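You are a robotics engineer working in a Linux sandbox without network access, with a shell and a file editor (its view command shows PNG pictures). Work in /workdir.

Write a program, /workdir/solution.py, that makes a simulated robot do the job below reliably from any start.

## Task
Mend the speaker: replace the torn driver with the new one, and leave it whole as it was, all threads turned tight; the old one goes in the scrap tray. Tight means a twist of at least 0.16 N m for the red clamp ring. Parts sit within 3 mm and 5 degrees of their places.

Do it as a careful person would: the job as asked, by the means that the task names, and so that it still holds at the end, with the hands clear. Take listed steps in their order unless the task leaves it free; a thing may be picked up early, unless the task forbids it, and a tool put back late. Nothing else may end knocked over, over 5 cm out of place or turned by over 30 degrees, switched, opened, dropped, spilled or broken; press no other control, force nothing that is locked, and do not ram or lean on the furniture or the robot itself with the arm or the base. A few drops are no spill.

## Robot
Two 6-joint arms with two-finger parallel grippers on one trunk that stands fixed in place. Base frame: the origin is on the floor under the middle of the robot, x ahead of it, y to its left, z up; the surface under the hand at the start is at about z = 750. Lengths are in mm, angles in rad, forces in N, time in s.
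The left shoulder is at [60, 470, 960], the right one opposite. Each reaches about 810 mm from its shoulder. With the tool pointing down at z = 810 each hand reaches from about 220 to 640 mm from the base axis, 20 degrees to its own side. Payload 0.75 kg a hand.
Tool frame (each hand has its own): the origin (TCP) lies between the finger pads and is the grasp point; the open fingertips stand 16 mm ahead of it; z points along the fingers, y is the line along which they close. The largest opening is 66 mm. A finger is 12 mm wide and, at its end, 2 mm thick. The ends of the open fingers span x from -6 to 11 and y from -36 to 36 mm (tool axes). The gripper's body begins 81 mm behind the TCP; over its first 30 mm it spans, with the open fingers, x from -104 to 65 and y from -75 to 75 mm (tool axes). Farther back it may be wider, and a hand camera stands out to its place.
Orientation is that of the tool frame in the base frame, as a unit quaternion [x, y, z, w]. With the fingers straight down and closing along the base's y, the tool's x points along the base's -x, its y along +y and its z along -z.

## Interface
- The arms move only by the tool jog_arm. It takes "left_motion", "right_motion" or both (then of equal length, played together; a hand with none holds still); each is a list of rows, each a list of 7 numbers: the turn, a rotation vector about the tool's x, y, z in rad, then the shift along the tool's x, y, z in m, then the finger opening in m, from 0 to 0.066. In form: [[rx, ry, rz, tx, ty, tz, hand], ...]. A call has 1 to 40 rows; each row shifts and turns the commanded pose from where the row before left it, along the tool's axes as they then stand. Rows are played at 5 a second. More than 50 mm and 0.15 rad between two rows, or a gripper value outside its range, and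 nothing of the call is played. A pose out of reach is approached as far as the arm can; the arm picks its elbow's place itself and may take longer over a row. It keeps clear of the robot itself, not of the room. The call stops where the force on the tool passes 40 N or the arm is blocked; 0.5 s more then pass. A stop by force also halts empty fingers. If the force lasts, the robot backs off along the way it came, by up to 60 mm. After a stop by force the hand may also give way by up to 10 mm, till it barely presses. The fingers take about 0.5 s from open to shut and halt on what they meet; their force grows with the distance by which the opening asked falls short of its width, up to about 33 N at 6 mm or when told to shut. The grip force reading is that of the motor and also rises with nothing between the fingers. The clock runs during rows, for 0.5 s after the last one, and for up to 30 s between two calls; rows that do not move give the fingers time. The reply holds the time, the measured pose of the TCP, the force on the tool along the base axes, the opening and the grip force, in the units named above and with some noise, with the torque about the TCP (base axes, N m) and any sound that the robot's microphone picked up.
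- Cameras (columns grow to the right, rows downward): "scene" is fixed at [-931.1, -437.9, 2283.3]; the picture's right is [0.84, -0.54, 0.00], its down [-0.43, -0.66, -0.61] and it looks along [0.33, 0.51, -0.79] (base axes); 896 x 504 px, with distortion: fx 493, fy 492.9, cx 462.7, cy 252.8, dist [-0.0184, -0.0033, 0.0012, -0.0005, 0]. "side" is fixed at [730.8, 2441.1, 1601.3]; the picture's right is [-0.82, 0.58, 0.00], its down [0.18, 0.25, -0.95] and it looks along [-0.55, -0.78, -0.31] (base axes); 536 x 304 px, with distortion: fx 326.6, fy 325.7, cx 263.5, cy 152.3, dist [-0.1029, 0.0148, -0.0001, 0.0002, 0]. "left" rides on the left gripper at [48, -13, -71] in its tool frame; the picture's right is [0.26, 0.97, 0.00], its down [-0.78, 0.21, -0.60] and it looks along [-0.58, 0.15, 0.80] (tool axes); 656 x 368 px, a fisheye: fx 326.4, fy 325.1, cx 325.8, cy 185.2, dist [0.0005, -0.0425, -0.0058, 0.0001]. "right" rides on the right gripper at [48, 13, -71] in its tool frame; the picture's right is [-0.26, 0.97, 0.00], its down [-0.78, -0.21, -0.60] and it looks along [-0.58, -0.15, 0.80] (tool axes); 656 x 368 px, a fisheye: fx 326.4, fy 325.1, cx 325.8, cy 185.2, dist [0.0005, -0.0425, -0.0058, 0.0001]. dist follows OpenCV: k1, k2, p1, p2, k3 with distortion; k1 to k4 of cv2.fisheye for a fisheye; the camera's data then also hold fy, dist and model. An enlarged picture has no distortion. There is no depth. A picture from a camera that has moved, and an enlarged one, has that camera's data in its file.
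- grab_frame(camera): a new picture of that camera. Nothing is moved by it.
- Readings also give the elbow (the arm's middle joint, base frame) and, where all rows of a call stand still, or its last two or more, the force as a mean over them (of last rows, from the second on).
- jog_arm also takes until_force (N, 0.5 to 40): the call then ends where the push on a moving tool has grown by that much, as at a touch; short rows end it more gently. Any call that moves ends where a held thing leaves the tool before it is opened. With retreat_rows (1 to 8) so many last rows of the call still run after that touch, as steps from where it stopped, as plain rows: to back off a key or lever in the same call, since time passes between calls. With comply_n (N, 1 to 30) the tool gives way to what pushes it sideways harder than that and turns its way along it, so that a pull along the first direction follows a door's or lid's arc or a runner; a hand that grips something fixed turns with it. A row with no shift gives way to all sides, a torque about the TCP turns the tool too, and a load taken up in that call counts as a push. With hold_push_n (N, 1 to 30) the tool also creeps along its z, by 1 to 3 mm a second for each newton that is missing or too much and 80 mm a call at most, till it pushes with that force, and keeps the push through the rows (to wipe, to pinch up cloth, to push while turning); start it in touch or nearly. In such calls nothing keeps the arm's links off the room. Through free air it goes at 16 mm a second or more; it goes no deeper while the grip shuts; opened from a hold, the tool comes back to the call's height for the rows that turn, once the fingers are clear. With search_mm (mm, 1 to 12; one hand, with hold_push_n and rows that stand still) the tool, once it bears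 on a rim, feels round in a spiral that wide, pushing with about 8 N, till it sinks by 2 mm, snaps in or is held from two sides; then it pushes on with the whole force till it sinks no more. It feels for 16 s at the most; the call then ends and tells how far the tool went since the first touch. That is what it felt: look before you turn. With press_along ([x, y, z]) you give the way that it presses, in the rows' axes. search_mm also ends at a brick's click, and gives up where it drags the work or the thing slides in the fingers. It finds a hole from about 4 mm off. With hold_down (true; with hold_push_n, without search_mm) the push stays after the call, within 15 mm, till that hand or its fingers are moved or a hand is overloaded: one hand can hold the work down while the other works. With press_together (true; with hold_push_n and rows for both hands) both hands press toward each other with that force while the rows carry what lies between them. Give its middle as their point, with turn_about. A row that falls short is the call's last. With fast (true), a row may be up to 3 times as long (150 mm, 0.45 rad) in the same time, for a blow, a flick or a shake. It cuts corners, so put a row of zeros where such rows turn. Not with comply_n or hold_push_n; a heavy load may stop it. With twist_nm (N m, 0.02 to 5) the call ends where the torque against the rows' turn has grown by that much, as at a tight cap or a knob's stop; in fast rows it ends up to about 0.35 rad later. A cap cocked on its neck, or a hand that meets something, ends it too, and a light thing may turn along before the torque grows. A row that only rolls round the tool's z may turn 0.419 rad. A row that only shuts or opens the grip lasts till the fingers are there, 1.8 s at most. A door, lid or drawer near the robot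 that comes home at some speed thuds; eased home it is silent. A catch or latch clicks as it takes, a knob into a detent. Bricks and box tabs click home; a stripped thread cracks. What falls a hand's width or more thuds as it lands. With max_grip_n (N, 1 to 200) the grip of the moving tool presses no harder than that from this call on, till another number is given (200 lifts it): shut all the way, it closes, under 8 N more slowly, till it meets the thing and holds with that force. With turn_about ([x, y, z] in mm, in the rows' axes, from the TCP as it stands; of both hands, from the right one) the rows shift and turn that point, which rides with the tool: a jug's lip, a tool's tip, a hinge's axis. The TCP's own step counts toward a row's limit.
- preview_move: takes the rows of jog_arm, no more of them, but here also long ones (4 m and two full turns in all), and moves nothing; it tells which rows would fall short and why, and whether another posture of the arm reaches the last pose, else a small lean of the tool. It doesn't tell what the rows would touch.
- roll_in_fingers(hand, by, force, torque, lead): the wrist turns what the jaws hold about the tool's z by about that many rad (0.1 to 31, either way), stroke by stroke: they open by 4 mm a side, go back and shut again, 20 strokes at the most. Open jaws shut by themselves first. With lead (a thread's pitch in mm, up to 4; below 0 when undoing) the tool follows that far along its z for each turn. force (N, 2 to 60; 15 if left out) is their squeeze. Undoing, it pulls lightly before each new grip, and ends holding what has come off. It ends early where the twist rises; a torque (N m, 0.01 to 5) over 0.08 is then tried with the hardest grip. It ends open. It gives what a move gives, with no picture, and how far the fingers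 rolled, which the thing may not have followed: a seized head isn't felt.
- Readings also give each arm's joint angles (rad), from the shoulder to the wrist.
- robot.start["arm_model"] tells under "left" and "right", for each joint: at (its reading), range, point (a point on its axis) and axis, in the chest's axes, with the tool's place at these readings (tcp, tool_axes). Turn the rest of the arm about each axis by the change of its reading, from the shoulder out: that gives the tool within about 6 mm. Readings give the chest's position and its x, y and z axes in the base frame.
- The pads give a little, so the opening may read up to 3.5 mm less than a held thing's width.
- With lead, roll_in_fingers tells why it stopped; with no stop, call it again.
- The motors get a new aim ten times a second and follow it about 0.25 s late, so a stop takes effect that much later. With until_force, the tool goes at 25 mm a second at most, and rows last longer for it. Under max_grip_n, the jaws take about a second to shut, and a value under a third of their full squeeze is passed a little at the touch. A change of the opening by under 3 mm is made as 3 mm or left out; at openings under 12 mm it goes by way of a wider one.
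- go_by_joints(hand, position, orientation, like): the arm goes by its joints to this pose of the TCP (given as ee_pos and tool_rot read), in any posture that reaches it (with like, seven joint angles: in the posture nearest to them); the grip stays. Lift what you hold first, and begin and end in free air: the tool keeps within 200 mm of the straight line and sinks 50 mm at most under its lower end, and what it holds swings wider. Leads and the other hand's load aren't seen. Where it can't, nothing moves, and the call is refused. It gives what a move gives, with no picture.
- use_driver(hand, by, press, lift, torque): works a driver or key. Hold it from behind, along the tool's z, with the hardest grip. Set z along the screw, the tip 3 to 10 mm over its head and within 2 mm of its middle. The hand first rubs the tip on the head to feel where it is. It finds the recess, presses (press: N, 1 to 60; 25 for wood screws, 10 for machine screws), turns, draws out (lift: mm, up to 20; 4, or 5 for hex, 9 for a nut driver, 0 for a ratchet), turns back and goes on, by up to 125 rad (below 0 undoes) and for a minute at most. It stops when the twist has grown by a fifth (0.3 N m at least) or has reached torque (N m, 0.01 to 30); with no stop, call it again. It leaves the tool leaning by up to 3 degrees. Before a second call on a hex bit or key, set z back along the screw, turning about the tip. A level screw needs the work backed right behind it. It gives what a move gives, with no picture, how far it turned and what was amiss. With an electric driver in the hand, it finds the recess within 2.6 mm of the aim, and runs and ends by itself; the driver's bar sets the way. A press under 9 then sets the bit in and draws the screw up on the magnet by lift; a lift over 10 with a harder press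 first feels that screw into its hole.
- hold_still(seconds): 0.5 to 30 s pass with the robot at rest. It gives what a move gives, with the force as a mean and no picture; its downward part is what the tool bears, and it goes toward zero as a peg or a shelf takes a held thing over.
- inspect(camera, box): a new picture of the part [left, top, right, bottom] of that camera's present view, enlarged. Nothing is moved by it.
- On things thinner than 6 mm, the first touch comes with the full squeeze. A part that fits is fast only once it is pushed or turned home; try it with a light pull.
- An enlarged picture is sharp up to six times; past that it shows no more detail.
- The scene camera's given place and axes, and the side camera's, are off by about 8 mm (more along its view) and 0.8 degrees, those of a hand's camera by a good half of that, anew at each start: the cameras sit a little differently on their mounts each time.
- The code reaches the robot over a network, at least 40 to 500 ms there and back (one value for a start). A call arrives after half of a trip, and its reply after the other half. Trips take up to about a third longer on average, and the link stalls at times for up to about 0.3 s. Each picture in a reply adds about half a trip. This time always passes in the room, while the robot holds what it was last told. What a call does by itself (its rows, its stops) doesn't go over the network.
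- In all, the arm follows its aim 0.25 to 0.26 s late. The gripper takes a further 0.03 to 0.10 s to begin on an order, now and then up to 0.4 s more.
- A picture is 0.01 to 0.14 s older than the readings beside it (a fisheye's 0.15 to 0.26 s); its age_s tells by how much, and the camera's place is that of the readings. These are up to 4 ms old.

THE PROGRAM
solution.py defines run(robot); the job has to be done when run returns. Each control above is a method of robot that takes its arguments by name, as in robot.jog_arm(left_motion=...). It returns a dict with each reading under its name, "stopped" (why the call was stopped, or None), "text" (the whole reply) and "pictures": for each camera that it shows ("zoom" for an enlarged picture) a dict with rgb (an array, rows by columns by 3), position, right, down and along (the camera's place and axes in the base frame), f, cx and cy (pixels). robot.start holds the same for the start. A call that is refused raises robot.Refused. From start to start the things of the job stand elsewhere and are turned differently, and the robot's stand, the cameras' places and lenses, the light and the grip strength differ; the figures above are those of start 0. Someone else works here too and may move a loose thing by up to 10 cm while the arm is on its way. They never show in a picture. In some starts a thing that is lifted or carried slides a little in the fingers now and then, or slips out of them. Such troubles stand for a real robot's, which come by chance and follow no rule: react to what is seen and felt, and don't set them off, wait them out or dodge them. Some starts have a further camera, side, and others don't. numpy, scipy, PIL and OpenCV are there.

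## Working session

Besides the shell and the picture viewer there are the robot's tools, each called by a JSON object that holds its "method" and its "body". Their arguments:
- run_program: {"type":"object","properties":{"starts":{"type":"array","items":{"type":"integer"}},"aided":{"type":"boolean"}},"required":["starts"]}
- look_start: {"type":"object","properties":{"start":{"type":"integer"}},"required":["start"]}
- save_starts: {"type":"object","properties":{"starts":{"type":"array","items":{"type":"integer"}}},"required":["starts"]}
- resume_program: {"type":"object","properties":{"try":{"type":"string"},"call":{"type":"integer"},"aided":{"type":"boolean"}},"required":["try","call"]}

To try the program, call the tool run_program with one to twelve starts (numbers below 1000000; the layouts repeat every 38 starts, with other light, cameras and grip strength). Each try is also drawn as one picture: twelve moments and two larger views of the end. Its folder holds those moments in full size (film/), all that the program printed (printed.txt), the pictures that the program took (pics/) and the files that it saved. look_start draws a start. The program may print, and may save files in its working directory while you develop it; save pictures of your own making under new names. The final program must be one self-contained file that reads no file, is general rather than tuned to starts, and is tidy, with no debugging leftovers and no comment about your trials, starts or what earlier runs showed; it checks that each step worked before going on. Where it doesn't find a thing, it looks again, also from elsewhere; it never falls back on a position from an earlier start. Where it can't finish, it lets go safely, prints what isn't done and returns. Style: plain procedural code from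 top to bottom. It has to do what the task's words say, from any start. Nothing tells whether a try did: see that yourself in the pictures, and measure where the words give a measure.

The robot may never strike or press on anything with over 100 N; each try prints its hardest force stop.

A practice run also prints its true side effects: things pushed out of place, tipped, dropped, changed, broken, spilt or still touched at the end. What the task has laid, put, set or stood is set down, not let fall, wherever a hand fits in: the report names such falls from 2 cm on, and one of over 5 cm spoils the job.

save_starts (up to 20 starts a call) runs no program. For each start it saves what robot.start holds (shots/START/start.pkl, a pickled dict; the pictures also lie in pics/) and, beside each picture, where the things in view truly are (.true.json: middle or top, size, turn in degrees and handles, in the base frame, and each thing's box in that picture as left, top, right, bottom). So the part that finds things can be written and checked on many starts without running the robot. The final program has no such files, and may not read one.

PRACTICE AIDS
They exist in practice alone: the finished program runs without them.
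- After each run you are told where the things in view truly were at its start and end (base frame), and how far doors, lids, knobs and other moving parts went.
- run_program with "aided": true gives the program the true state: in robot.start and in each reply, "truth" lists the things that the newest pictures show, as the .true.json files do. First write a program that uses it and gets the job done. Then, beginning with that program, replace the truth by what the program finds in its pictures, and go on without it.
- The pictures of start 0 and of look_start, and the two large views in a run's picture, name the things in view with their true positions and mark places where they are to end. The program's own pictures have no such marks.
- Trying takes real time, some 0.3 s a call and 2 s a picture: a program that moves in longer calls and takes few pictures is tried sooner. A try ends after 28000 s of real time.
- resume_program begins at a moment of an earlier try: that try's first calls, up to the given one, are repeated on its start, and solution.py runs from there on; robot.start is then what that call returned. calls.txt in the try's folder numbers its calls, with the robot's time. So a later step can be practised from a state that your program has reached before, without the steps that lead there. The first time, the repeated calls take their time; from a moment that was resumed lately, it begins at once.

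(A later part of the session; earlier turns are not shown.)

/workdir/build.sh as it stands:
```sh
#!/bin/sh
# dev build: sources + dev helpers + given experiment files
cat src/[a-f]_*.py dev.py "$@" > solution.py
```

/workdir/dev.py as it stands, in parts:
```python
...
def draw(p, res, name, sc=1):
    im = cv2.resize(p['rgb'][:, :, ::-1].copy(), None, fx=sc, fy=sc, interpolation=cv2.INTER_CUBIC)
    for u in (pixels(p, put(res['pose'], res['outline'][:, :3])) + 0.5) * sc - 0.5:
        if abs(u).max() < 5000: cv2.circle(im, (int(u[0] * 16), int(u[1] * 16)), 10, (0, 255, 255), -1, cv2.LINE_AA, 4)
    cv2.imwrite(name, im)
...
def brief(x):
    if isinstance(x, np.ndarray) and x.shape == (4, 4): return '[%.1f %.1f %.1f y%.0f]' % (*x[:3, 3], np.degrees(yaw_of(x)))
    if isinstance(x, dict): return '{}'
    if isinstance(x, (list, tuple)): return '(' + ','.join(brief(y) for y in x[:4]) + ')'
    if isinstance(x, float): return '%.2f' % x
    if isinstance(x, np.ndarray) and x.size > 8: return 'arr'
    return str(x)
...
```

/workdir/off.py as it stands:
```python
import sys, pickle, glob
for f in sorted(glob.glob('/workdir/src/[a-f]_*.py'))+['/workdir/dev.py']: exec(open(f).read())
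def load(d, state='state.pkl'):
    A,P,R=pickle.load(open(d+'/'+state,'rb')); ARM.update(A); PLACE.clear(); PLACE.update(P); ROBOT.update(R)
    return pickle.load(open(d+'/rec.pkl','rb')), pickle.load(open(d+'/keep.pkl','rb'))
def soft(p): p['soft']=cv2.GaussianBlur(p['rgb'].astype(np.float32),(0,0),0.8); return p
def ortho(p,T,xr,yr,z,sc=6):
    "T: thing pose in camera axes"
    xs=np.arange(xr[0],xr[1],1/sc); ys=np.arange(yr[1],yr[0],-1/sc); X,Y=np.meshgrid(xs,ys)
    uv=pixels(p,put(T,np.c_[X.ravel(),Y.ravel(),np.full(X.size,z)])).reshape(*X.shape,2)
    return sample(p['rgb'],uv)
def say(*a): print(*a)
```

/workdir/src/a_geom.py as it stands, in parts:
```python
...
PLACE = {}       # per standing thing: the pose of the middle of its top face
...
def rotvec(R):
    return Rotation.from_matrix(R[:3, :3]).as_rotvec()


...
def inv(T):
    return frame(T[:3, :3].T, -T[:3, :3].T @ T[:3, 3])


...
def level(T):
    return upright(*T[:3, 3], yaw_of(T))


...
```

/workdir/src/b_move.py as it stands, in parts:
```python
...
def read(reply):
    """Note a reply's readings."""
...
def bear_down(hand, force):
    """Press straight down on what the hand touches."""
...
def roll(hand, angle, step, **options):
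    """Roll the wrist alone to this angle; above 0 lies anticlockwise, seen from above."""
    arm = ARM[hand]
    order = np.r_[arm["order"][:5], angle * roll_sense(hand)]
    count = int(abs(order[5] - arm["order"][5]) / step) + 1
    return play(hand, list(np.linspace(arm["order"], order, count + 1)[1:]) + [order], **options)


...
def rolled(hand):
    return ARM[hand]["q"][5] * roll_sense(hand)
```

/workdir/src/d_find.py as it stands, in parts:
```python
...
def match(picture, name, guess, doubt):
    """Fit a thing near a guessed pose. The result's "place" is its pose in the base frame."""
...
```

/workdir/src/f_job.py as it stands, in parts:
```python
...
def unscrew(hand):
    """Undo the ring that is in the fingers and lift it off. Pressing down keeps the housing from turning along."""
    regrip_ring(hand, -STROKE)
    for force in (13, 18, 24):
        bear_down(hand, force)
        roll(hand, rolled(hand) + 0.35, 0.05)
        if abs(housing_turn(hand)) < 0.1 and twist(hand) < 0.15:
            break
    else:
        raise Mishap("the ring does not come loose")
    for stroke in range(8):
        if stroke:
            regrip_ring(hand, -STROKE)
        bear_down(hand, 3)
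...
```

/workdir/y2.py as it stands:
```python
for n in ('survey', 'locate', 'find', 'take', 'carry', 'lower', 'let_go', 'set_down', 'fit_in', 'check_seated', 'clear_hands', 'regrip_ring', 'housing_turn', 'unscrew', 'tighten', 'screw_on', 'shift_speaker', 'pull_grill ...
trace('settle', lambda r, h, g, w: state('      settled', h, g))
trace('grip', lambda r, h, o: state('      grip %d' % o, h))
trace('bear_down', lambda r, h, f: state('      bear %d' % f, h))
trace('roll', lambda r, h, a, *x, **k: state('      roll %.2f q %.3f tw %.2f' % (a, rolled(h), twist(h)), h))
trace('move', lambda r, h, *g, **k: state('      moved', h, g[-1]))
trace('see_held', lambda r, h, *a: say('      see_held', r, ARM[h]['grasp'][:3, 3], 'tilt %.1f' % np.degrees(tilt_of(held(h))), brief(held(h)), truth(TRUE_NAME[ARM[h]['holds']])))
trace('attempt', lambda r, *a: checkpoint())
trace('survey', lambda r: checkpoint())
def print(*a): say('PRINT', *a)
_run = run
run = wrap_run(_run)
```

```bash
cd /workdir
cp /tmp/plan.py plan_test.py; sed -n '/CHECKPOINT 31/,$p' runs/018_start0/log.txt | cut -c1-230 | head -230
```

```text
CHECKPOINT 31
#31 t80 > pull_grille
#31 t80 >> find right speaker
      detect speaker pic 14 0.97 1.00 [358.4 73.8 813.1 y-88] moved [-0.36  0.18  0.07]
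      see speaker True true [356.0, 71.0, 800.0] top [787.0, 813.0] yaw -88.0 tilt 0 | err [2.39 2.81] 0.4
#36       moved r [361.5  -1.7 856.8] err [ 0.05 -0.97 -0.26] [-0.02  0.04 -0.28] lead [ 2 13  7  3 -5 -2] F [2.8, 1.2, 3.5] T [-0.01, 0.1, 0.22] w 66.0 0.1
      detect speaker pic 15 0.62 1.00 [357.9 74.4 813.7 y-88] moved [-0.57 -0.47  0.63]
      see speaker True true [356.0, 71.0, 800.0] top [787.0, 813.0] yaw -88.0 tilt 0 | err [1.9  3.36] 0.5
#38       moved r [358.4  52.4 834.7] err [-0.42  0.07  0.18] [-0.24  0.1  -0.19] lead [ 1 14 -8  9 -4 -9] F [-7.3, -12.2, 3.3] T [0.07, 0.29, 0.21] w 66.0 0.1
#38       settled r [358.4  52.4 834.7] err [-0.42  0.07  0.18] [-0.24  0.1  -0.19] lead [ 1 14 -8  9 -4 -9] F [-7.3, -12.2, 3.3] T [0.07, 0.29, 0.21] w 66.0 0.1
#39       moved r [359.8  53.2 786.9] err [0.92 0.82 0.41] [-0.1  -0.24 -0.17] lead [ -3  13  -4  18   1 -19] F [-6.9, -8.9, 5.9] T [0.04, 0.15, 0.27] w 66.0 0.0
#41       settled r [358.5  52.1 785.6] err [-0.34 -0.28 -0.89] [-0.2  -0.15 -0.14] lead [  0 -30  10   6  -2  -6] F [8.2, 10.7, -7.6] T [-0.02, -0.08, -0.03] w 66.0 0.1
#42       grip 0 r [358.3  51.6 786. ]  lead [  0 -28   9  13  -1 -13] F [5.3, 7.2, -1.0] T [-0.01, -0.06, -0.09] w 59.6 33.2
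      detect speaker pic 16 0.76 0.83 [356.0 67.4 813.2 y-88] moved [ 6.85 -2.23 -0.45]
      see speaker True true [354.0, 70.0, 801.0] top [787.0, 814.0] yaw -88.0 tilt 0 | err [ 1.97 -2.59] 0.3
#45       moved l [356.4  78.6 834.9] err [ 0.89 -0.17  0.35] [-0.04 -0.16  0.13] lead [ 3 16 -9  2 -3 -7] F [-6.8, 6.7, 3.7] T [-0.05, 0.16, -0.24] w 66.0 0.1
#45       settled l [356.4  78.6 834.9] err [ 0.89 -0.17  0.35] [-0.04 -0.16  0.13] lead [ 3 16 -9  2 -3 -7] F [-6.8, 6.7, 3.7] T [-0.05, 0.16, -0.24] w 66.0 0.1
#46       moved l [355.2  78.6 814.6] err [-0.35 -0.15  0.1 ] [ 0.   -0.08 -0.1 ] lead [ 0 16  8  3 -3 -6] F [1.6, -1.3, 4.4] T [-0.1, 0.19, -0.23] w 66.0 0.1
#46       settled l [355.2  78.6 814.6] err [-0.35 -0.15  0.1 ] [ 0.   -0.08 -0.1 ] lead [ 0 16  8  3 -3 -6] F [1.6, -1.3, 4.4] T [-0.1, 0.19, -0.23] w 66.0 0.1
#47       grip 0 l [354.2  78.3 814.2]  lead [ -2  15   8   6  -5 -11] F [-3.1, 2.1, 4.8] T [-0.21, -0.2, 0.16] w 58.9 33.0
#48       moved l [353.1  79.7 814.7] err [-1.12  1.43 -3.48] [ 0.53  0.52 -0.24] lead [  2 -25   1   8   2  -9] F [0.8, 0.2, -7.9] T [-0.21, -0.24, 0.21] w 58.9 32.9
#49       moved l [353.   79.7 815.1] err [-1.24  1.48 -7.14] [ 0.71  0.4  -0.23] lead [  3 -34  10  10  -2   6] F [7.7, -7.0, -11.0] T [-0.17, -0.36, 0.13] w 58.9 32.6
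   #50 jog_arm None ['heard: pop']
#50       moved l [351.6  80.9 816.5] err [-2.57  2.66 -9.73] [ 1.01  0.66 -0.33] lead [  1 -37   7  -1   7   5] F [7.0, -8.6, -11.0] T [-0.01, -0.11, 0.13] w 58.9 33.4
#51       moved l [353.6  77.6 827.1] err [-0.62 -0.61 -3.15] [ 0.17  0.44 -0.34] lead [  1 -29  -3  -2  -1   1] F [0.8, -1.3, -6.6] T [0.11, -0.17, 0.11] w 58.9 33.1
#52       moved l [353.1  79.5 840.2] err [-1.07  1.28 -5.04] [ 0.75  0.57 -0.15] lead [  1 -29  11   8   0 -10] F [9.1, -7.9, -7.3] T [0.03, -0.02, 0.01] w 58.9 33.3
#53       moved l [349.5 145.8 844.4] err [-2.26 -2.36 -0.83] [-0.17  0.53 -0.13] lead [ -7 -23  10  -1   2 -12] F [7.9, -7.7, -7.6] T [0.15, -0.18, 0.21] w 58.9 32.9
#55       grip 66 r [356.6  52.  789. ]  lead [ 0 -7  2  3 -1  0] F [1.2, 0.9, -0.7] T [-0.05, -0.03, 0.04] w 66.0 0.0
#56       moved r [357.   50.9 831.9] err [ 0.42 -1.1  -2.16] [-0.23 -0.12 -0.11] lead [  1 -31   7   6   6  -2] F [6.8, 8.1, -8.2] T [0.01, -0.17, -0.28] w 66.0 0.0
#57       moved r [355.4  51.  865.3] err [-1.61  0.06  0.3 ] [0.32 0.12 0.15] lead [ -1 -29 -14 -10   4  13] F [-1.5, -0.9, -6.5] T [0.04, -0.22, -0.28] w 66.0 0.0
      see_held False [-6.91  1.37  8.49] tilt 0.6 [350.3 136.3 845.0 y-88] {'name': 'grey speaker grille', 'centre': [349.0, 138.0, 833.0], 'size': [120.0, 60.0, 26.0], 'yaw': -88.0, 'tilt': 1, 'foot_top_z': [819.0, 848.0]}
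#59 t153 >> spot_aside left
#59 << spot_aside = [346.0 212.0 783.0 y-88]
#59 t153 >> set_down left [346.0 212.0 783.0 y-88]
#59 t153 >>> carry left [346.0 212.0 783.0 y-88]
#60       moved l [343.7 222.4 846.1] err [-0.56 -0.43  0.93] [-0.14 -0.04 -0.63] lead [ -4 -22  13  -1  -5 -11] F [9.9, -4.4, -8.0] T [0.15, -0.15, 0.24] w 58.9 33.5
      see_held False [-6.91  1.37  8.49] tilt 0.1 [345.3 211.6 845.2 y-88] {'name': 'grey speaker grille', 'centre': [345.0, 213.0, 834.0], 'size': [120.0, 60.0, 26.0], 'yaw': -89.0, 'tilt': 1, 'foot_top_z': [819.0, 848.0]}
#61 t156 >>> lower left [346.0 212.0 783.0 y-88] (8)
#62       moved l [345.2 221.  792.8] err [ 0.92 -1.88  0.87] [ 0.08 -0.13 -0.48] lead [ -2  16  -1  13 -10 -22] F [-7.2, 3.7, 4.4] T [-0.18, 0.14, -0.15] w 58.9 32.6
#66       moved l [345.3 222.5 792.4] err [ 1.08 -0.33  0.47] [-0.02 -0.29 -0.22] lead [  0  -3  15  12  -6 -16] F [6.3, -2.6, -2.8] T [0.02, 0.02, -0.06] w 58.9 33.0
#68       settled l [344.7 223.  792. ] err [0.41 0.19 0.03] [0.03 0.38 0.43] lead [ -4  -4  -1   6  -6 -16] F [-5.8, 2.1, -1.7] T [-0.03, 0.02, 0.02] w 58.9 32.6
#69       moved l [345.1 222.2 782.8] err [ 0.8  -0.67  2.81] [-0.32 -0.1   0.23] lead [  0  23  -3   9  -9 -21] F [-9.6, 8.0, 15.3] T [0.48, -0.03, 0.09] w 58.9 32.9
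#69 <<< lower = -1.13
#69 t170 >>> let_go left
#71       grip 66 l [345.2 222.1 782.9]  lead [ -5  -3   5   4  -6 -12] F [1.5, -0.3, -3.0] T [-0.13, 0.03, -0.09] w 66.0 0.0
#72       moved l [345.8 222.3 806.2] err [0.62 0.19 0.34] [0.1  0.18 0.33] lead [ -5 -20  12  -2   0  -3] F [7.1, -4.0, -8.9] T [0.19, -0.13, 0.17] w 66.0 0.0
CHECKPOINT 72
#72 t174 > remove_ring
#72 t174 >> find left housing
#73       moved l [344.7 223.6 864.4] err [-1.06  1.3  -0.56] [0.09 0.26 0.14] lead [ -2 -19  -6  -1  -2  -3] F [-2.0, -0.8, -7.6] T [0.12, -0.16, 0.2] w 66.0 0.0
      detect housing pic 19 0.94 1.00 [355.9 74.1 788.9 y-88] moved [-6.64  0.18  1.61]
      see housing True true [353.0, 71.0, 777.0] top [757.0, 797.0] yaw -88.0 tilt 0 | err [2.89 3.05] 0.4
#75 t180 >> take left ring 0.63 0
#75 t180 >>> find left ring -0.90
      detect ring pic 20 0.97 1.00 [354.2 96.3 810.3 y-88] moved [-0.28 -0.79 -0.04]
      see ring True true [352.0, 93.0, 800.0] top [790.0, 809.0] yaw -88.0 tilt 0 | err [2.17 3.28] 0.4
#79       moved l [354.6  96.3 852.6] err [0.42 0.02 1.31] [-0.08 -0.22  0.28] lead [ 1 15  8  7 -6 -2] F [0.1, -1.1, 4.4] T [0.23, 0.14, -0.06] w 60.0 0.1
      detect ring pic 21 0.85 1.00 [354.1 95.9 809.8 y-88] moved [ 0.41 -0.13 -0.51]
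      see ring True true [352.0, 93.0, 800.0] top [790.0, 809.0] yaw -88.0 tilt 0 | err [2.05 2.86] 0.4
#81       moved l [353.9  94.8 834.1] err [-0.15 -1.03  0.28] [-0.14  0.07 -0.21] lead [ 1 13 11  3 -7 -2] F [2.0, -2.1, 4.7] T [0.26, 0.1, -0.02] w 60.0 0.1
#82       settled l [354.7  96.  833.9] err [0.61 0.1  0.06] [-0.04  0.02 -0.15] lead [ -3 -24  11   3  -4   0] F [7.4, -10.8, -2.8] T [0.15, 0.06, -0.06] w 60.0 0.0
#83       moved l [354.6  96.4 814.9] err [0.54 0.55 0.09] [ 0.03  0.02 -0.12] lead [ 2 13 11 -1 -8  6] F [3.2, -2.3, 4.4] T [0.19, 0.2, 0.01] w 60.0 0.0
#83       settled l [354.6  96.4 814.9] err [0.54 0.55 0.09] [ 0.03  0.02 -0.12] lead [ 2 13 11 -1 -8  6] F [3.2, -2.3, 4.4] T [0.19, 0.2, 0.01] w 60.0 0.0
#84       grip 0 l [353.8  95.7 814.6]  lead [ 0 13 11 -1 -6  2] F [-4.6, 5.7, 5.5] T [-0.21, -0.22, 0.04] w 44.6 32.8
      see_held True [-0.79  0.85  5.08] tilt 0.6 [354.9 95.6 809.5 y-88] {'name': 'red clamp ring', 'centre': [353.0, 93.0, 800.0], 'size': [46.0, 46.0, 18.0], 'yaw': -88.0, 'tilt': 0, 'foot_top_z': [790.0, 809.0]}
#85 t191 >> unscrew left
#85 t191 >>> regrip_ring left -2.70
#87       grip 55 l [353.9  95.8 814.6]  lead [-1 -6  4  1 -4  0] F [0.4, -1.9, -0.2] T [0.01, 0.07, 0.05] w 54.5 0.0
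#88       roll -2.70 q -2.691 tw 0.06 l [353.8  96.1 814.8]  lead [-1 -5  4  3 -5 -9] F [-3.8, 5.3, -0.6] T [-0.13, -0.11, 0.04] w 54.5 0.0
      detect ring pic 23 0.86 0.95 [355.6 93.6 810.1 y-88] moved [1.99 0.55 0.6 ]
      see ring True true [353.0, 93.0, 800.0] top [790.0, 809.0] yaw -88.0 tilt 0 | err [2.55 0.64] 0.4
#90       settled l [355.6  93.4 814.4] err [ 0.04 -0.23 -0.76] [-0.1  -0.05  0.07] lead [-1 10 -1 -1 -5  0] F [-9.2, 11.6, 0.8] T [-0.19, -0.2, -0.03] w 54.5 0.1
#91       grip 0 l [356.1  93.7 814.4]  lead [ 0 10  0  1 -6  0] F [-5.8, 6.8, 2.1] T [0.04, -0.02, 0.03] w 44.9 33.0
#92       bear 13 l [356.2  93.5 813.6]  lead [ 0 42 20  3  3 -3] F [5.1, -6.7, 17.9] T [0.28, 0.09, 0.12] w 44.6 32.3
#93       roll -2.34 q -2.365 tw 0.27 l [354.6  94.3 809.2]  lead [ 0 33 19 -1  2 27] F [3.8, -6.6, 15.4] T [0.15, 0.16, -0.31] w 43.5 27.9
#93 t203 >>> housing_turn left
      detect housing pic 24 0.92 0.67 [355.8 71.6 788.3 y-88] moved [ 2.49 -0.18 -0.57]
      see housing True true [353.0, 71.0, 777.0] top [757.0, 797.0] yaw -88.0 tilt 0 | err [2.82 0.56] 0.0
#94 <<< housing_turn = -0.01
#95       bear 18 l [354.5  94.2 808.9]  lead [-1 54 27  5 -2 -4] F [4.9, -5.8, 23.9] T [0.12, 0.15, 0.07] w 43.5 28.3
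#96       roll -2.01 q -2.023 tw 0.10 l [354.3  94.5 807.8]  lead [-1 54 23  5  4 12] F [4.3, -6.6, 22.7] T [0.18, 0.07, -0.14] w 43.5 28.1
#96 t207 >>> housing_turn left
      detect housing pic 25 0.87 0.62 [356.0 72.0 788.4 y-88] moved [-0.48  0.2   0.15]
      see housing True true [353.0, 71.0, 777.0] top [757.0, 797.0] yaw -88.0 tilt 0 | err [3.   1.04] 0.3
#97 <<< housing_turn = 0.00
#98       bear 3 l [354.3  94.6 807.8]  lead [-1 18  8  2 -4  0] F [-0.1, -1.6, 10.1] T [0.22, 0.12, 0.05] w 43.5 28.5
#99       roll 2.70 q 2.691 tw 0.07 l [354.3  94.7 808.6]  lead [-1 19 11  1 -9  9] F [-6.8, 8.6, 6.9] T [-0.31, -0.23, -0.06] w 43.5 28.4
#99 t213 >>> regrip_ring left -2.70
#101       grip 55 l [354.5  94.9 808.7]  lead [ 0 -7  5  1 -5 -2] F [2.3, -2.7, -0.1] T [0.1, 0.13, 0.01] w 54.5 0.0
#102       roll -2.70 q -2.695 tw 0.02 l [354.7  95.  809. ]  lead [ 0 -7  6  1 -6 -5] F [1.3, -2.7, 0.3] T [0.16, 0.13, 0.0] w 54.5 0.1
      detect ring pic 26 0.88 0.94 [355.0 93.8 811.3 y-88] moved [-0.14 -0.5   1.15]
      see ring True true [353.0, 93.0, 801.0] top [792.0, 810.0] yaw -153.0 tilt 0 | err [2.04 0.75] 65.4
#107       settled l [354.7  94.4 816.1] err [-0.3   0.61 -0.18] [-0.29  0.32 -0.15] lead [ 2 12 -5  1 -2  2] F [-6.6, 7.1, 2.3] T [0.17, 0.07, 0.0] w 54.5 0.0
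#108       grip 0 l [355.3  94.2 816.1]  lead [ 3 10  0 -1 -7  2] F [-6.1, 6.9, 3.6] T [0.15, 0.08, -0.01] w 44.4 32.9
#109       bear 3 l [355.3  94.2 816. ]  lead [-2 19  9  4 -3 -2] F [0.0, -0.1, 8.8] T [0.16, 0.14, 0.04] w 44.4 33.2
#110       roll 2.70 q 2.697 tw 0.00 l [354.8  93.8 816.2]  lead [-2 18 10  1 -6  3] F [-1.5, 0.3, 6.3] T [0.09, -0.07, -0.04] w 43.7 30.7
#110 t232 >>> regrip_ring left -2.70
#112       grip 55 l [354.9  94.  816.4]  lead [ -1 -10   5   1  -6  -1] F [-0.4, 0.5, -1.7] T [-0.24, -0.1, 0.04] w 54.7 0.2
#113       roll -2.70 q -2.693 tw 0.04 l [354.3  94.2 816.5]  lead [  0 -10   5  -1  -7  -7] F [-2.2, 2.5, -1.2] T [-0.18, -0.08, 0.1] w 54.7 0.2
      detect ring pic 27 0.85 0.97 [354.6 93.7 812.6 y-88] moved [ 0.02 -0.46  1.28]
      see ring True true [352.0, 93.0, 802.0] top [793.0, 811.0] yaw 152.0 tilt 0 | err [2.59 0.71] -59.6
#115       moved l [355.3  94.9 817.7] err [0.68 1.15 0.09] [ 0.13  0.19 -0.02] lead [  5 -33  15  -3 -12   7] F [8.0, -10.9, -4.8] T [0.06, 0.13, 0.03] w 54.7 0.1
#116       settled l [354.8  94.1 818. ] err [0.19 0.37 0.47] [ 0.1   0.11 -0.29] lead [ 4 14 -5  1 -5  3] F [-6.6, 10.0, 3.0] T [0.23, 0.08, 0.01] w 54.7 0.0
#117       grip 0 l [354.9  93.7 818. ]  lead [ 4 13 -4  1 -5  3] F [-6.3, 11.1, 2.6] T [-0.02, 0.05, -0.03] w 45.1 33.3
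#118       bear 3 l [354.9  93.6 817.8]  lead [ 1 20  9  1 -5  1] F [0.2, 0.4, 9.3] T [0.07, 0.21, 0.03] w 45.1 33.5
#119       roll 2.70 q 2.690 tw 0.05 l [354.4  93.1 818.5]  lead [ 0 21 10 -1 -8 10] F [-4.2, 3.7, 9.1] T [-0.21, -0.07, -0.05] w 45.1 33.3
#119 t248 >>> regrip_ring left -2.70
#121       grip 55 l [354.1  93.5 818.8]  lead [  0 -10   6   1 -10   0] F [-4.8, 4.7, -1.5] T [-0.24, -0.12, 0.04] w 55.0 0.1
#122       roll -2.70 q -2.698 tw 0.00 l [354.8  92.5 819.2]  lead [  0 -10   7   0  -6  -2] F [2.2, -1.5, -1.3] T [-0.06, -0.02, 0.03] w 55.0 0.1
      detect ring pic 28 0.82 1.00 [354.7 93.2 813.9 y-88] moved [0.49 0.1  1.3 ]
      see ring True true [352.0, 92.0, 803.0] top [794.0, 813.0] yaw 100.0 tilt 0 | err [2.71 1.23] -7.6
#124       settled l [355.2  93.3 819.2] err [0.51 0.06 0.33] [-0.05  0.16 -0.14] lead [-2 -9 15  1 -5  5] F [3.6, -4.9, -0.8] T [-0.11, -0.21, 0.02] w 55.0 0.0
#125       grip 0 l [355.3  93.7 819.1]  lead [ -2 -10  16   0  -7   5] F [3.0, -4.1, -0.1] T [-0.01, -0.19, -0.08] w 44.4 32.8
#126       bear 3 l [355.3  93.7 819. ]  lead [ 1 21  8  0 -4  4] F [0.7, -0.2, 9.9] T [0.25, 0.24, 0.02] w 44.4 32.0
#127       roll 2.70 q 2.695 tw 0.00 l [354.   92.4 819.1]  lead [-2 20 10 -2 -5  5] F [-7.1, 9.8, 6.3] T [-0.31, -0.18, 0.0] w 44.4 32.4
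#128       moved l [354.7  92.  826.6] err [ 0.73 -0.33  0.53] [ 0.24  0.07 -0.06] lead [  1 -37   4   3 -10   1] F [-1.0, 1.3, -6.9] T [-0.22, -0.12, 0.0] w 44.4 32.6
      detect ring pic 29 0.92 0.87 [354.2 92.3 822.5 y-88] moved [ 0.91 -0.53  0.65]
      see ring True true [353.0, 92.0, 812.0] top [802.0, 821.0] yaw 50.0 tilt 0 | err [1.22 0.3 ] 42.4
      detect housing pic 29 0.82 0.45 [354.8 72.1 788.5 y-87] moved [-0.15 -1.21  0.09]
      see housing True true [354.0, 70.0, 777.0] top [757.0, 797.0] yaw -87.0 tilt 0 | err [0.79 2.15] 0.0
      see_held True [-0.53  0.47  4.4 ] tilt 0.7 [354.1 92.4 822.2 y-88] {'name': 'red clamp ring', 'centre': [353.0, 92.0, 812.0], 'size': [46.0, 46.0, 18.0], 'yaw': 50.0, 'tilt': 0, 'foot_top_z': [802.0, 821.0]}
   #131 jog_arm stopped in row 6 (left hand): the held thing left the tool; the commanded pose is now the measured one ['stopped in row 6 (left hand): the held thing left the tool; the commanded pose is now the measured one']
PRINT Once more: the ring slipped out of the fingers
#131 t267 > clear_hands
#133       grip 66 l [355.2  89.6 845.3]  lead [  1 -10   5   0  -6   1] F [0.9, -0.3, -1.7] T [-0.24, -0.14, -0.03] w 66.0 0.1
#134       moved l [355.2  89.7 866.7] err [0.04 0.03 1.65] [-0.34 -0.14  0.23] lead [  2 -27 -10  -1   4   3] F [1.7, -2.3, -5.9] T [-0.05, -0.11, -0.04] w 66.0 0.1
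#135 t279 > remove_ring
#135 t279 >> find left housing
      detect housing pic 31 0.91 1.00 [356.2 73.6 788.7 y-87] moved [-1.36  1.51  0.21]
      see housing True true [354.0, 70.0, 777.0] top [757.0, 797.0] yaw -87.0 tilt 0 | err [2.23 3.58] 0.0
#137 t284 >> take left ring 0.61 0
#137 t284 >>> find left ring -0.90
      detect ring pic 32 None 
      see ring False true [350.0, 92.0, 806.0] top [787.0, 825.0] yaw 54.0 tilt 19 | err [5.07 3.55] 39.0
#139 t285 >>>> locate ring
      detect ring pic 33 None 
      detect ring pic 34 None 
      detect ring pic 35 None 
      detect ring pic 36 None 
      detect ring pic 37 None 
      detect ring pic 38 None 
      detect ring pic 39 None 
      detect ring pic 40 None 
      detect ring pic 41 None 
      detect ring pic 42 None 
      detect ring pic 43 None 
      detect ring pic 44 None 
Traceback (most recent call last):
  File "solution.py", line 1459, in run
    job(spy(robot))
    ~~~^^^^^^^^^^^^
  File "solution.py", line 1406, in run
    attempt(step)
    ~~~~~~~^^^^^^
  File "solution.py", line 1473, in g
    r = f(*a, **k)
  File "solution.py", line 1394, in attempt
    return step(*arguments)
  File "solution.py", line 1489, in g
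    try: r = f(*a, **k)
             ~^^^^^^^^^
  File "solution.py", line 1348, in remove_ring
    take(hand, "ring", turns(hand, "ring", PLACE["ring"])[0], 0)
    ~~~~^^^^^^^^^^^^^^^^^^^^^^^^^^^^^^^^^^^^^^^^^^^^^^^^^^^^^^^^
  File "solution.py", line 1489, in g
    try: r = f(*a, **k)
             ~^^^^^^^^^
  File "solution.py", line 1074, in take
    find(hand, name, yaw_of(PLACE[name]) + turn)
    ~~~~^^^^^^^^^^^^^^^^^^^^^^^^^^^^^^^^^^^^^^^^
  File "solution.py", line 1489, in g
    try: r = f(*a, **k)
             ~^^^^^^^^^
  File "solution.py", line 1047, in find
    locate(name)
    ~~~~~~^^^^^^
  File "solution.py", line 1489, in g
    try: r = f(*a, **k)
             ~^^^^^^^^^
  File "solution.py", line 801, in locate
    raise RuntimeError("the %s is nowhere to be seen" % name)
RuntimeError: the ring is nowhere to be seen
```

```bash
cd /workdir; python view.py runs/018_start0 3 0.8 15-18 28-33; python - <<'EOF'
import pickle
R=pickle.load(open('/workdir/runs/018_start0/rec.pkl','rb'))
for r in R:
    if 127<=r['call']<=134: print(r['call'],r['time'],r['left_ee_pos'],r['left_joint angles'],r['left_finger_gap'],r['left_finger_force'],r['stopped'])
EOF
sed -n '126,134p' runs/018_start0/calls.txt | cut -c1-200
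```

```text
127 262.5 [351.2, 86.5, 818.9] [0.93, 0.611, 0.0, 1.496, -0.024, 1.023, 2.695] 44.4 32.4 None
128 264.3 [352.0, 86.2, 826.4] [0.93, 0.602, 0.0, 1.482, -0.026, 1.049, 2.695] 44.4 32.6 None
131 266.9 [352.6, 83.8, 845.0] [0.93, 0.572, 0.0, 1.468, -0.021, 1.079, 2.695] 0.0 22.9 stopped in row 6 (left hand): the held thing left the tool; the commanded pose is now the measured one
132 267.9 [352.5, 83.9, 844.9] [0.93, 0.572, 0.0, 1.468, -0.021, 1.079, 2.695] 0.0 22.7 None
133 269.1 [352.4, 83.9, 845.1] [0.93, 0.571, 0.0, 1.468, -0.021, 1.08, 2.695] 66.0 0.1 None
134 270.5 [352.6, 84.0, 866.5] [0.93, 0.536, 0.0, 1.452, -0.019, 1.126, 2.698] 66.0 0.1 None
126 257.9 s jog_arm
127 262.5 s jog_arm
128 264.3 s jog_arm
129 264.4 s grab_frame
130 264.6 s grab_frame
131 266.9 s jog_arm
132 267.9 s jog_arm
133 269.1 s jog_arm
134 270.5 s jog_arm
```

View /tmp/m.png

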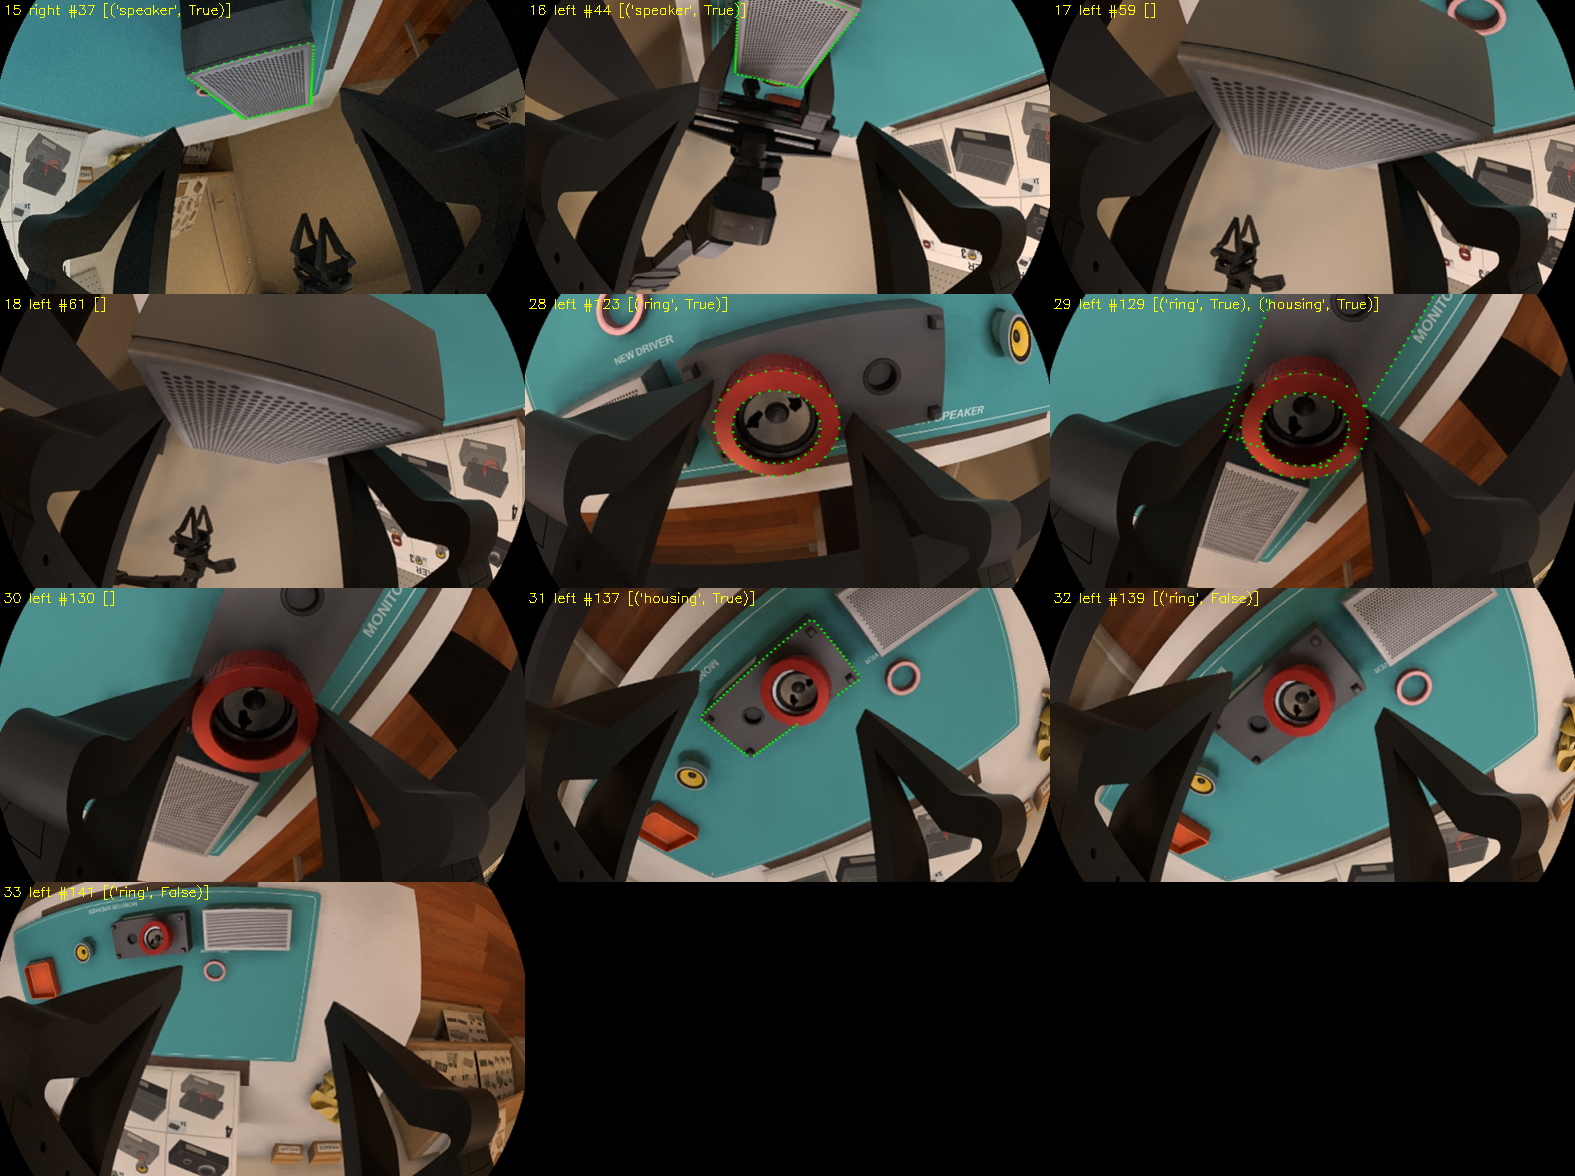

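```bash
cd /workdir; cat > /tmp/t.py <<'EOF'
exec(open('/workdir/off.py').read())
REC,K=load('runs/018_start0','cp31.pkl')
for i in (15,16):
    p=soft(K[i])
    for d in (0.008,0.02,0.05):
        r=match(p,'speaker',PLACE['speaker'],[10,10,4,d,d,.1]); print(i,d,'%.2f %.2f'%(r['match'],r['shown']),brief(r['place']),np.degrees(rotvec(inv(level(r['place']))@r['place'])))
p=soft(K[15]); r=match(p,'speaker',PLACE['speaker'],[10,10,4,.008,.008,.1]); draw(p,r,'/tmp/a.png',3)
im=cv2.imread('/tmp/a.png')[0:520,600:1350]
p=soft(K[16]); r=match(p,'speaker',PLACE['speaker'],[10,10,4,.008,.008,.1]); draw(p,r,'/tmp/a.png',3)
cv2.imwrite('/tmp/m.png',np.hstack([im,cv2.imread('/tmp/a.png')[0:520,600:1350]]))
EOF
python /tmp/t.py
python - <<'EOF'
s=open('/workdir/src/f_job.py').read()
s=s.replace('''    for force in (13, 18, 24):
        bear_down(hand, force)
        roll(hand, rolled(hand) + 0.35, 0.05)''','''    for force in (12, 16, 22):
        bear_down(hand, force)
        roll(hand, rolled(hand) + 0.7, 0.07)''')
open('/workdir/src/f_job.py','w').write(s)
EOF
./build.sh y2.py
```

```text
15 0.008 0.62 1.00 [357.9 74.4 813.7 y-88] [-0.01  0.07  0.  ]
15 0.02 0.62 1.00 [357.9 74.4 813.7 y-87] [-0.02  0.1   0.  ]
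15 0.05 0.61 1.00 [357.9 74.4 813.7 y-87] [-0.02  0.11  0.  ]
16 0.008 0.77 0.83 [356.0 67.4 813.2 y-88] [ 0.   -0.03  0.  ]
16 0.02 0.79 0.81 [355.8 70.3 813.4 y-88] [-0.05 -0.72 -0.  ]
16 0.05 0.80 0.81 [355.8 70.3 813.4 y-88] [ 0.   -0.76  0.  ]
```

View /tmp/m.png

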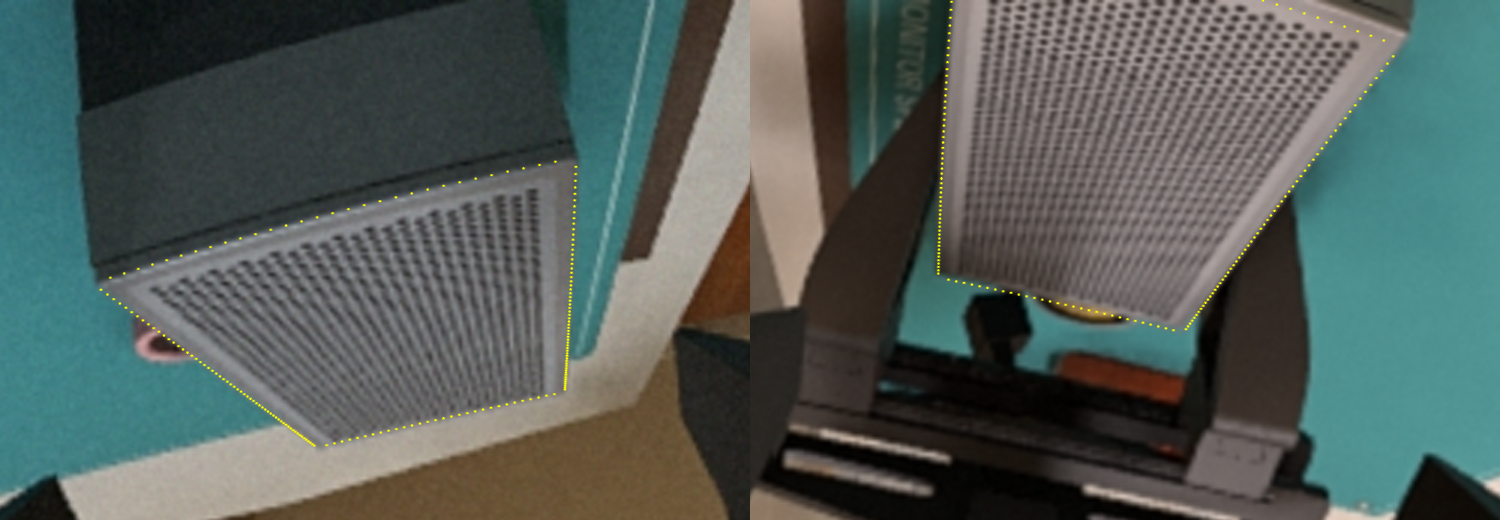

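{"method": "run_program", "body": {"starts": [22,33], "aided": true}}

```text
start 22: the program ran to its end; ended at 678 s after 372 calls; force stops 2, the hardest at 45 N; side effects: sp box is still touched; sp ring is still touched; picture: runs/019_start22/film.png
truly, at the start (base frame, mm): black speaker housing middle [413.0, 30.0, 777.0], turned -80.0 degrees; new driver middle [328.0, 63.0, 769.0], turned -101.0 degrees; grey speaker grille middle [413.0, 30.0, 800.0], turned -80.0 degrees; scrap top [418.0, -215.0, 761.0], turned -90.0 degrees; scrap tray middle [418.0, -215.0, 768.0], turned -90.0 degrees; teal kit board middle [448.0, -5.0, 758.0], turned -90.0 degrees
truly, at the end (base frame, mm): black speaker housing middle [358.0, 91.0, 777.0], turned -88.0 degrees; new driver middle [357.0, 114.0, 794.0], turned -102.0 degrees; red clamp ring middle [357.0, 113.0, 800.0], turned -96.0 degrees; grey speaker grille middle [505.0, 146.0, 770.0], turned -79.0 degrees; torn driver middle [419.0, -214.0, 773.0], turned -89.0 degrees; scrap top [418.0, -215.0, 761.0], turned -90.0 degrees; teal kit board middle [448.0, -5.0, 758.0], turned -90.0 degrees; scrap tray middle [418.0, -215.0, 768.0], turned -90.0 degrees; leaflet middle [736.0, 2.0, 883.0], turned -87.0 degrees
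)
    ~~~~~~~~^^^^^^^^^^^^^^^^^^^^^^^^
  File "solution.py", line 1489, in g
    try: r = f(*a, **k)
             ~^^^^^^^^^
  File "solution.py", line 1129, in set_down
    raise Mishap("something lies where the %s was to stand" % name)
<run_path>.Mishap: something lies where the ring was to stand

start 33: the program ran to its end; ended at 611 s after 345 calls; force stops 0; side effects: none; picture: runs/019_start33/film.png
truly, at the start (base frame, mm): black speaker housing middle [405.0, -137.0, 777.0], turned -116.0 degrees; new driver middle [317.0, 13.0, 769.0], turned -79.0 degrees; grey speaker grille middle [405.0, -137.0, 800.0], turned -116.0 degrees; scrap top [408.0, -306.0, 761.0], turned -90.0 degrees; scrap tray middle [408.0, -306.0, 768.0], turned -90.0 degrees; teal kit board middle [438.0, -96.0, 758.0], turned -90.0 degrees; leaflet middle [741.0, -113.0, 883.0], turned -88.0 degrees
truly, at the end (base frame, mm): black speaker housing middle [363.0, -141.0, 777.0], turned -89.0 degrees; new driver middle [317.0, 13.0, 769.0], turned -79.0 degrees; red clamp ring middle [363.0, -119.0, 804.0], turned -100.0 degrees; grey speaker grille middle [519.0, -227.0, 770.0], turned -90.0 degrees; torn driver middle [363.0, -119.0, 794.0], turned -88.0 degrees; scrap top [408.0, -306.0, 761.0], turned -90.0 degrees; scrap tray middle [408.0, -306.0, 768.0], turned -90.0 degrees; teal kit board middle [438.0, -96.0, 758.0], turned -90.0 degrees; yellow cloth middle [704.0, 322.0, 772.0], its own corners [[594.0, 291.0, 751.0], [718.0, 285.0, 751.0], [748.0, 402.0, 751.0], [675.0, 268.0, 772.0]], 18% lying open
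   ~~~^^^^^^^^^^^^
  File "solution.py", line 1406, in run
    attempt(step)
    ~~~~~~~^^^^^^
  File "solution.py", line 1473, in g
    r = f(*a, **k)
  File "solution.py", line 1398, in attempt
    raise RuntimeError("it did not work in six attempts")
RuntimeError: it did not work in six attempts
```

```bash
cd /workdir; grep -nE "PRINT|^#[0-9]+ t[0-9]+ >{1,2} |jog_arm|False|None|CHECK" runs/019_start22/log.txt | cut -c1-200 | tail -n +12; echo; grep -nE "PRINT|^#[0-9]+ t[0-9]+ > |jog_arm|False|None|CHECK" runs/019_start33/log.txt | cut -c1-200| tail -n +6
```

```text
31:#31 t81 >> find right speaker
57:   #65 jog_arm None ['heard: pop']
64:      see_held False [-6.4  -1.19  9.66] tilt 0.5 [403.6 98.3 844.0 y-80] {'name': 'grey speaker grille', 'centre': [401.0, 100.0, 833.0], 'size': [120.0, 60.0, 26.0], 'yaw': -80.0, 'tilt': 1, 'foo
65:#73 t172 >> spot_aside left
67:#73 t172 >> set_down left [514.0 140.0 783.0 y-80]
81:CHECKPOINT 87
82:#87 t196 > remove_ring
83:#87 t196 >> find left housing
87:#90 t202 >> take left ring 0.52 0
101:#103 t217 >> unscrew left
156:#164 t316 >> spot_aside left
158:#164 t316 >> set_down left [358.0 140.0 775.5 y126]
170:CHECKPOINT 177
171:#177 t337 > scrap_old_driver
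172:#177 t337 >> next_leg old driver [421.5 -216.1 789.4 y-90] (0.00,0.30,0.60)
173:#177 << next_leg = ((left,0.00,0.53,[346.0 -28.0 781.0 y-68]),False)
174:#177 t337 >> take left old driver 0.53 0.00
189:#196 t363 >> set_down left [346.0 -28.0 781.0 y-68]
203:#211 t388 >> next_leg old driver [421.5 -216.1 789.4 y-90] (0.00,0.30,0.60)
205:#211 t388 >> find right tray
209:#215 t400 >> take right old driver 1.78 0.00
222:#226 t415 >> fit_in right 0 (10)
234:#238 t435 >> let_go right
237:#241 t439 >> check_seated right old driver (30,20,8)
242:CHECKPOINT 242
243:#242 t439 > insert_new_driver
244:#242 t439 >> next_leg new driver [413.4 57.2 808.7 y-80] (0.00)
246:#242 t439 >> find left housing
250:#246 t450 >> take left new driver -0.18 0.00
264:#257 t465 >> fit_in left 0 (18)
278:#269 t484 >> let_go left
281:#272 t489 >> check_seated left new driver (2,2,2.50)
286:CHECKPOINT 273
287:#273 t489 > refit_ring
288:#273 t489 >> next_leg ring [409.6 57.3 810.3 y-79] (0.00)
290:#273 t489 >> find left housing
294:#276 t495 >> take left ring -3.05 0.00
307:#288 t510 >> fit_in left 4.80 (14)
320:#300 t529 >> screw_on left
352:   #333 jog_arm stopped in row 9 (left hand): the torque grew by the amount asked; the commanded pose is now the measured one ['stopped in row 9 (left hand): the torque grew by the amount asked; t
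359:PRINT Once more: the ring is not where it was
360:#337 t617 > clear_hands
363:#341 t627 > refit_ring
364:#341 t627 >> next_leg ring [409.6 58.3 810.4 y-79] (0.00)
366:#341 t627 >> find left housing
369:#343 t633 >> take left ring -0.87 0.00
383:#357 t649 >> fit_in left 4.80 (14)
390:PRINT Once more: the housing is not where it was
391:#360 t653 > clear_hands
392:#360 t653 >> spot_aside left
394:#360 t653 >> set_down left [358.0 116.0 775.5 y-0]
403:   #367 jog_arm stopped in row 6 (left hand): the force on the tool passed its limit at 40 N (the readings are from after the stop); the commanded pose is now the measured one ['stops so far: 1, t
405:   #368 jog_arm None ['stops so far: 1, the hardest at 40 N']
407:   #369 jog_arm None ['stops so far: 1, the hardest at 40 N']
409:   #370 jog_arm None ['stops so far: 1, the hardest at 40 N']
411:   #371 jog_arm None ['stops so far: 1, the hardest at 40 N']
414:   #372 jog_arm stopped in row 10 (left hand): the force on the tool passed its limit at 45 N (the readings are from after the stop); the commanded pose is now the measured one ['stops so far: 2, 

26:      detect tray pic 13 None 
29:CHECKPOINT 31
30:#31 t77 > pull_grille
91:   #91 jog_arm None ['heard: pop']
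114:CHECKPOINT 109
115:#109 t229 > remove_ring
163:PRINT Once more: the ring is not where it was
164:#150 t291 > clear_hands
167:#154 t304 > remove_ring
192:PRINT Once more: the ring is not where it was
193:#178 t335 > clear_hands
196:#182 t348 > remove_ring
219:PRINT Once more: the ring is not where it was
220:#199 t369 > clear_hands
223:#203 t382 > remove_ring
262:PRINT Once more: the ring is not where it was
263:#236 t430 > clear_hands
266:#240 t443 > remove_ring
316:PRINT Once more: the ring is not where it was
317:#288 t514 > clear_hands
320:#292 t527 > remove_ring
370:PRINT Once more: the ring is not where it was
371:#341 t598 > clear_hands
```

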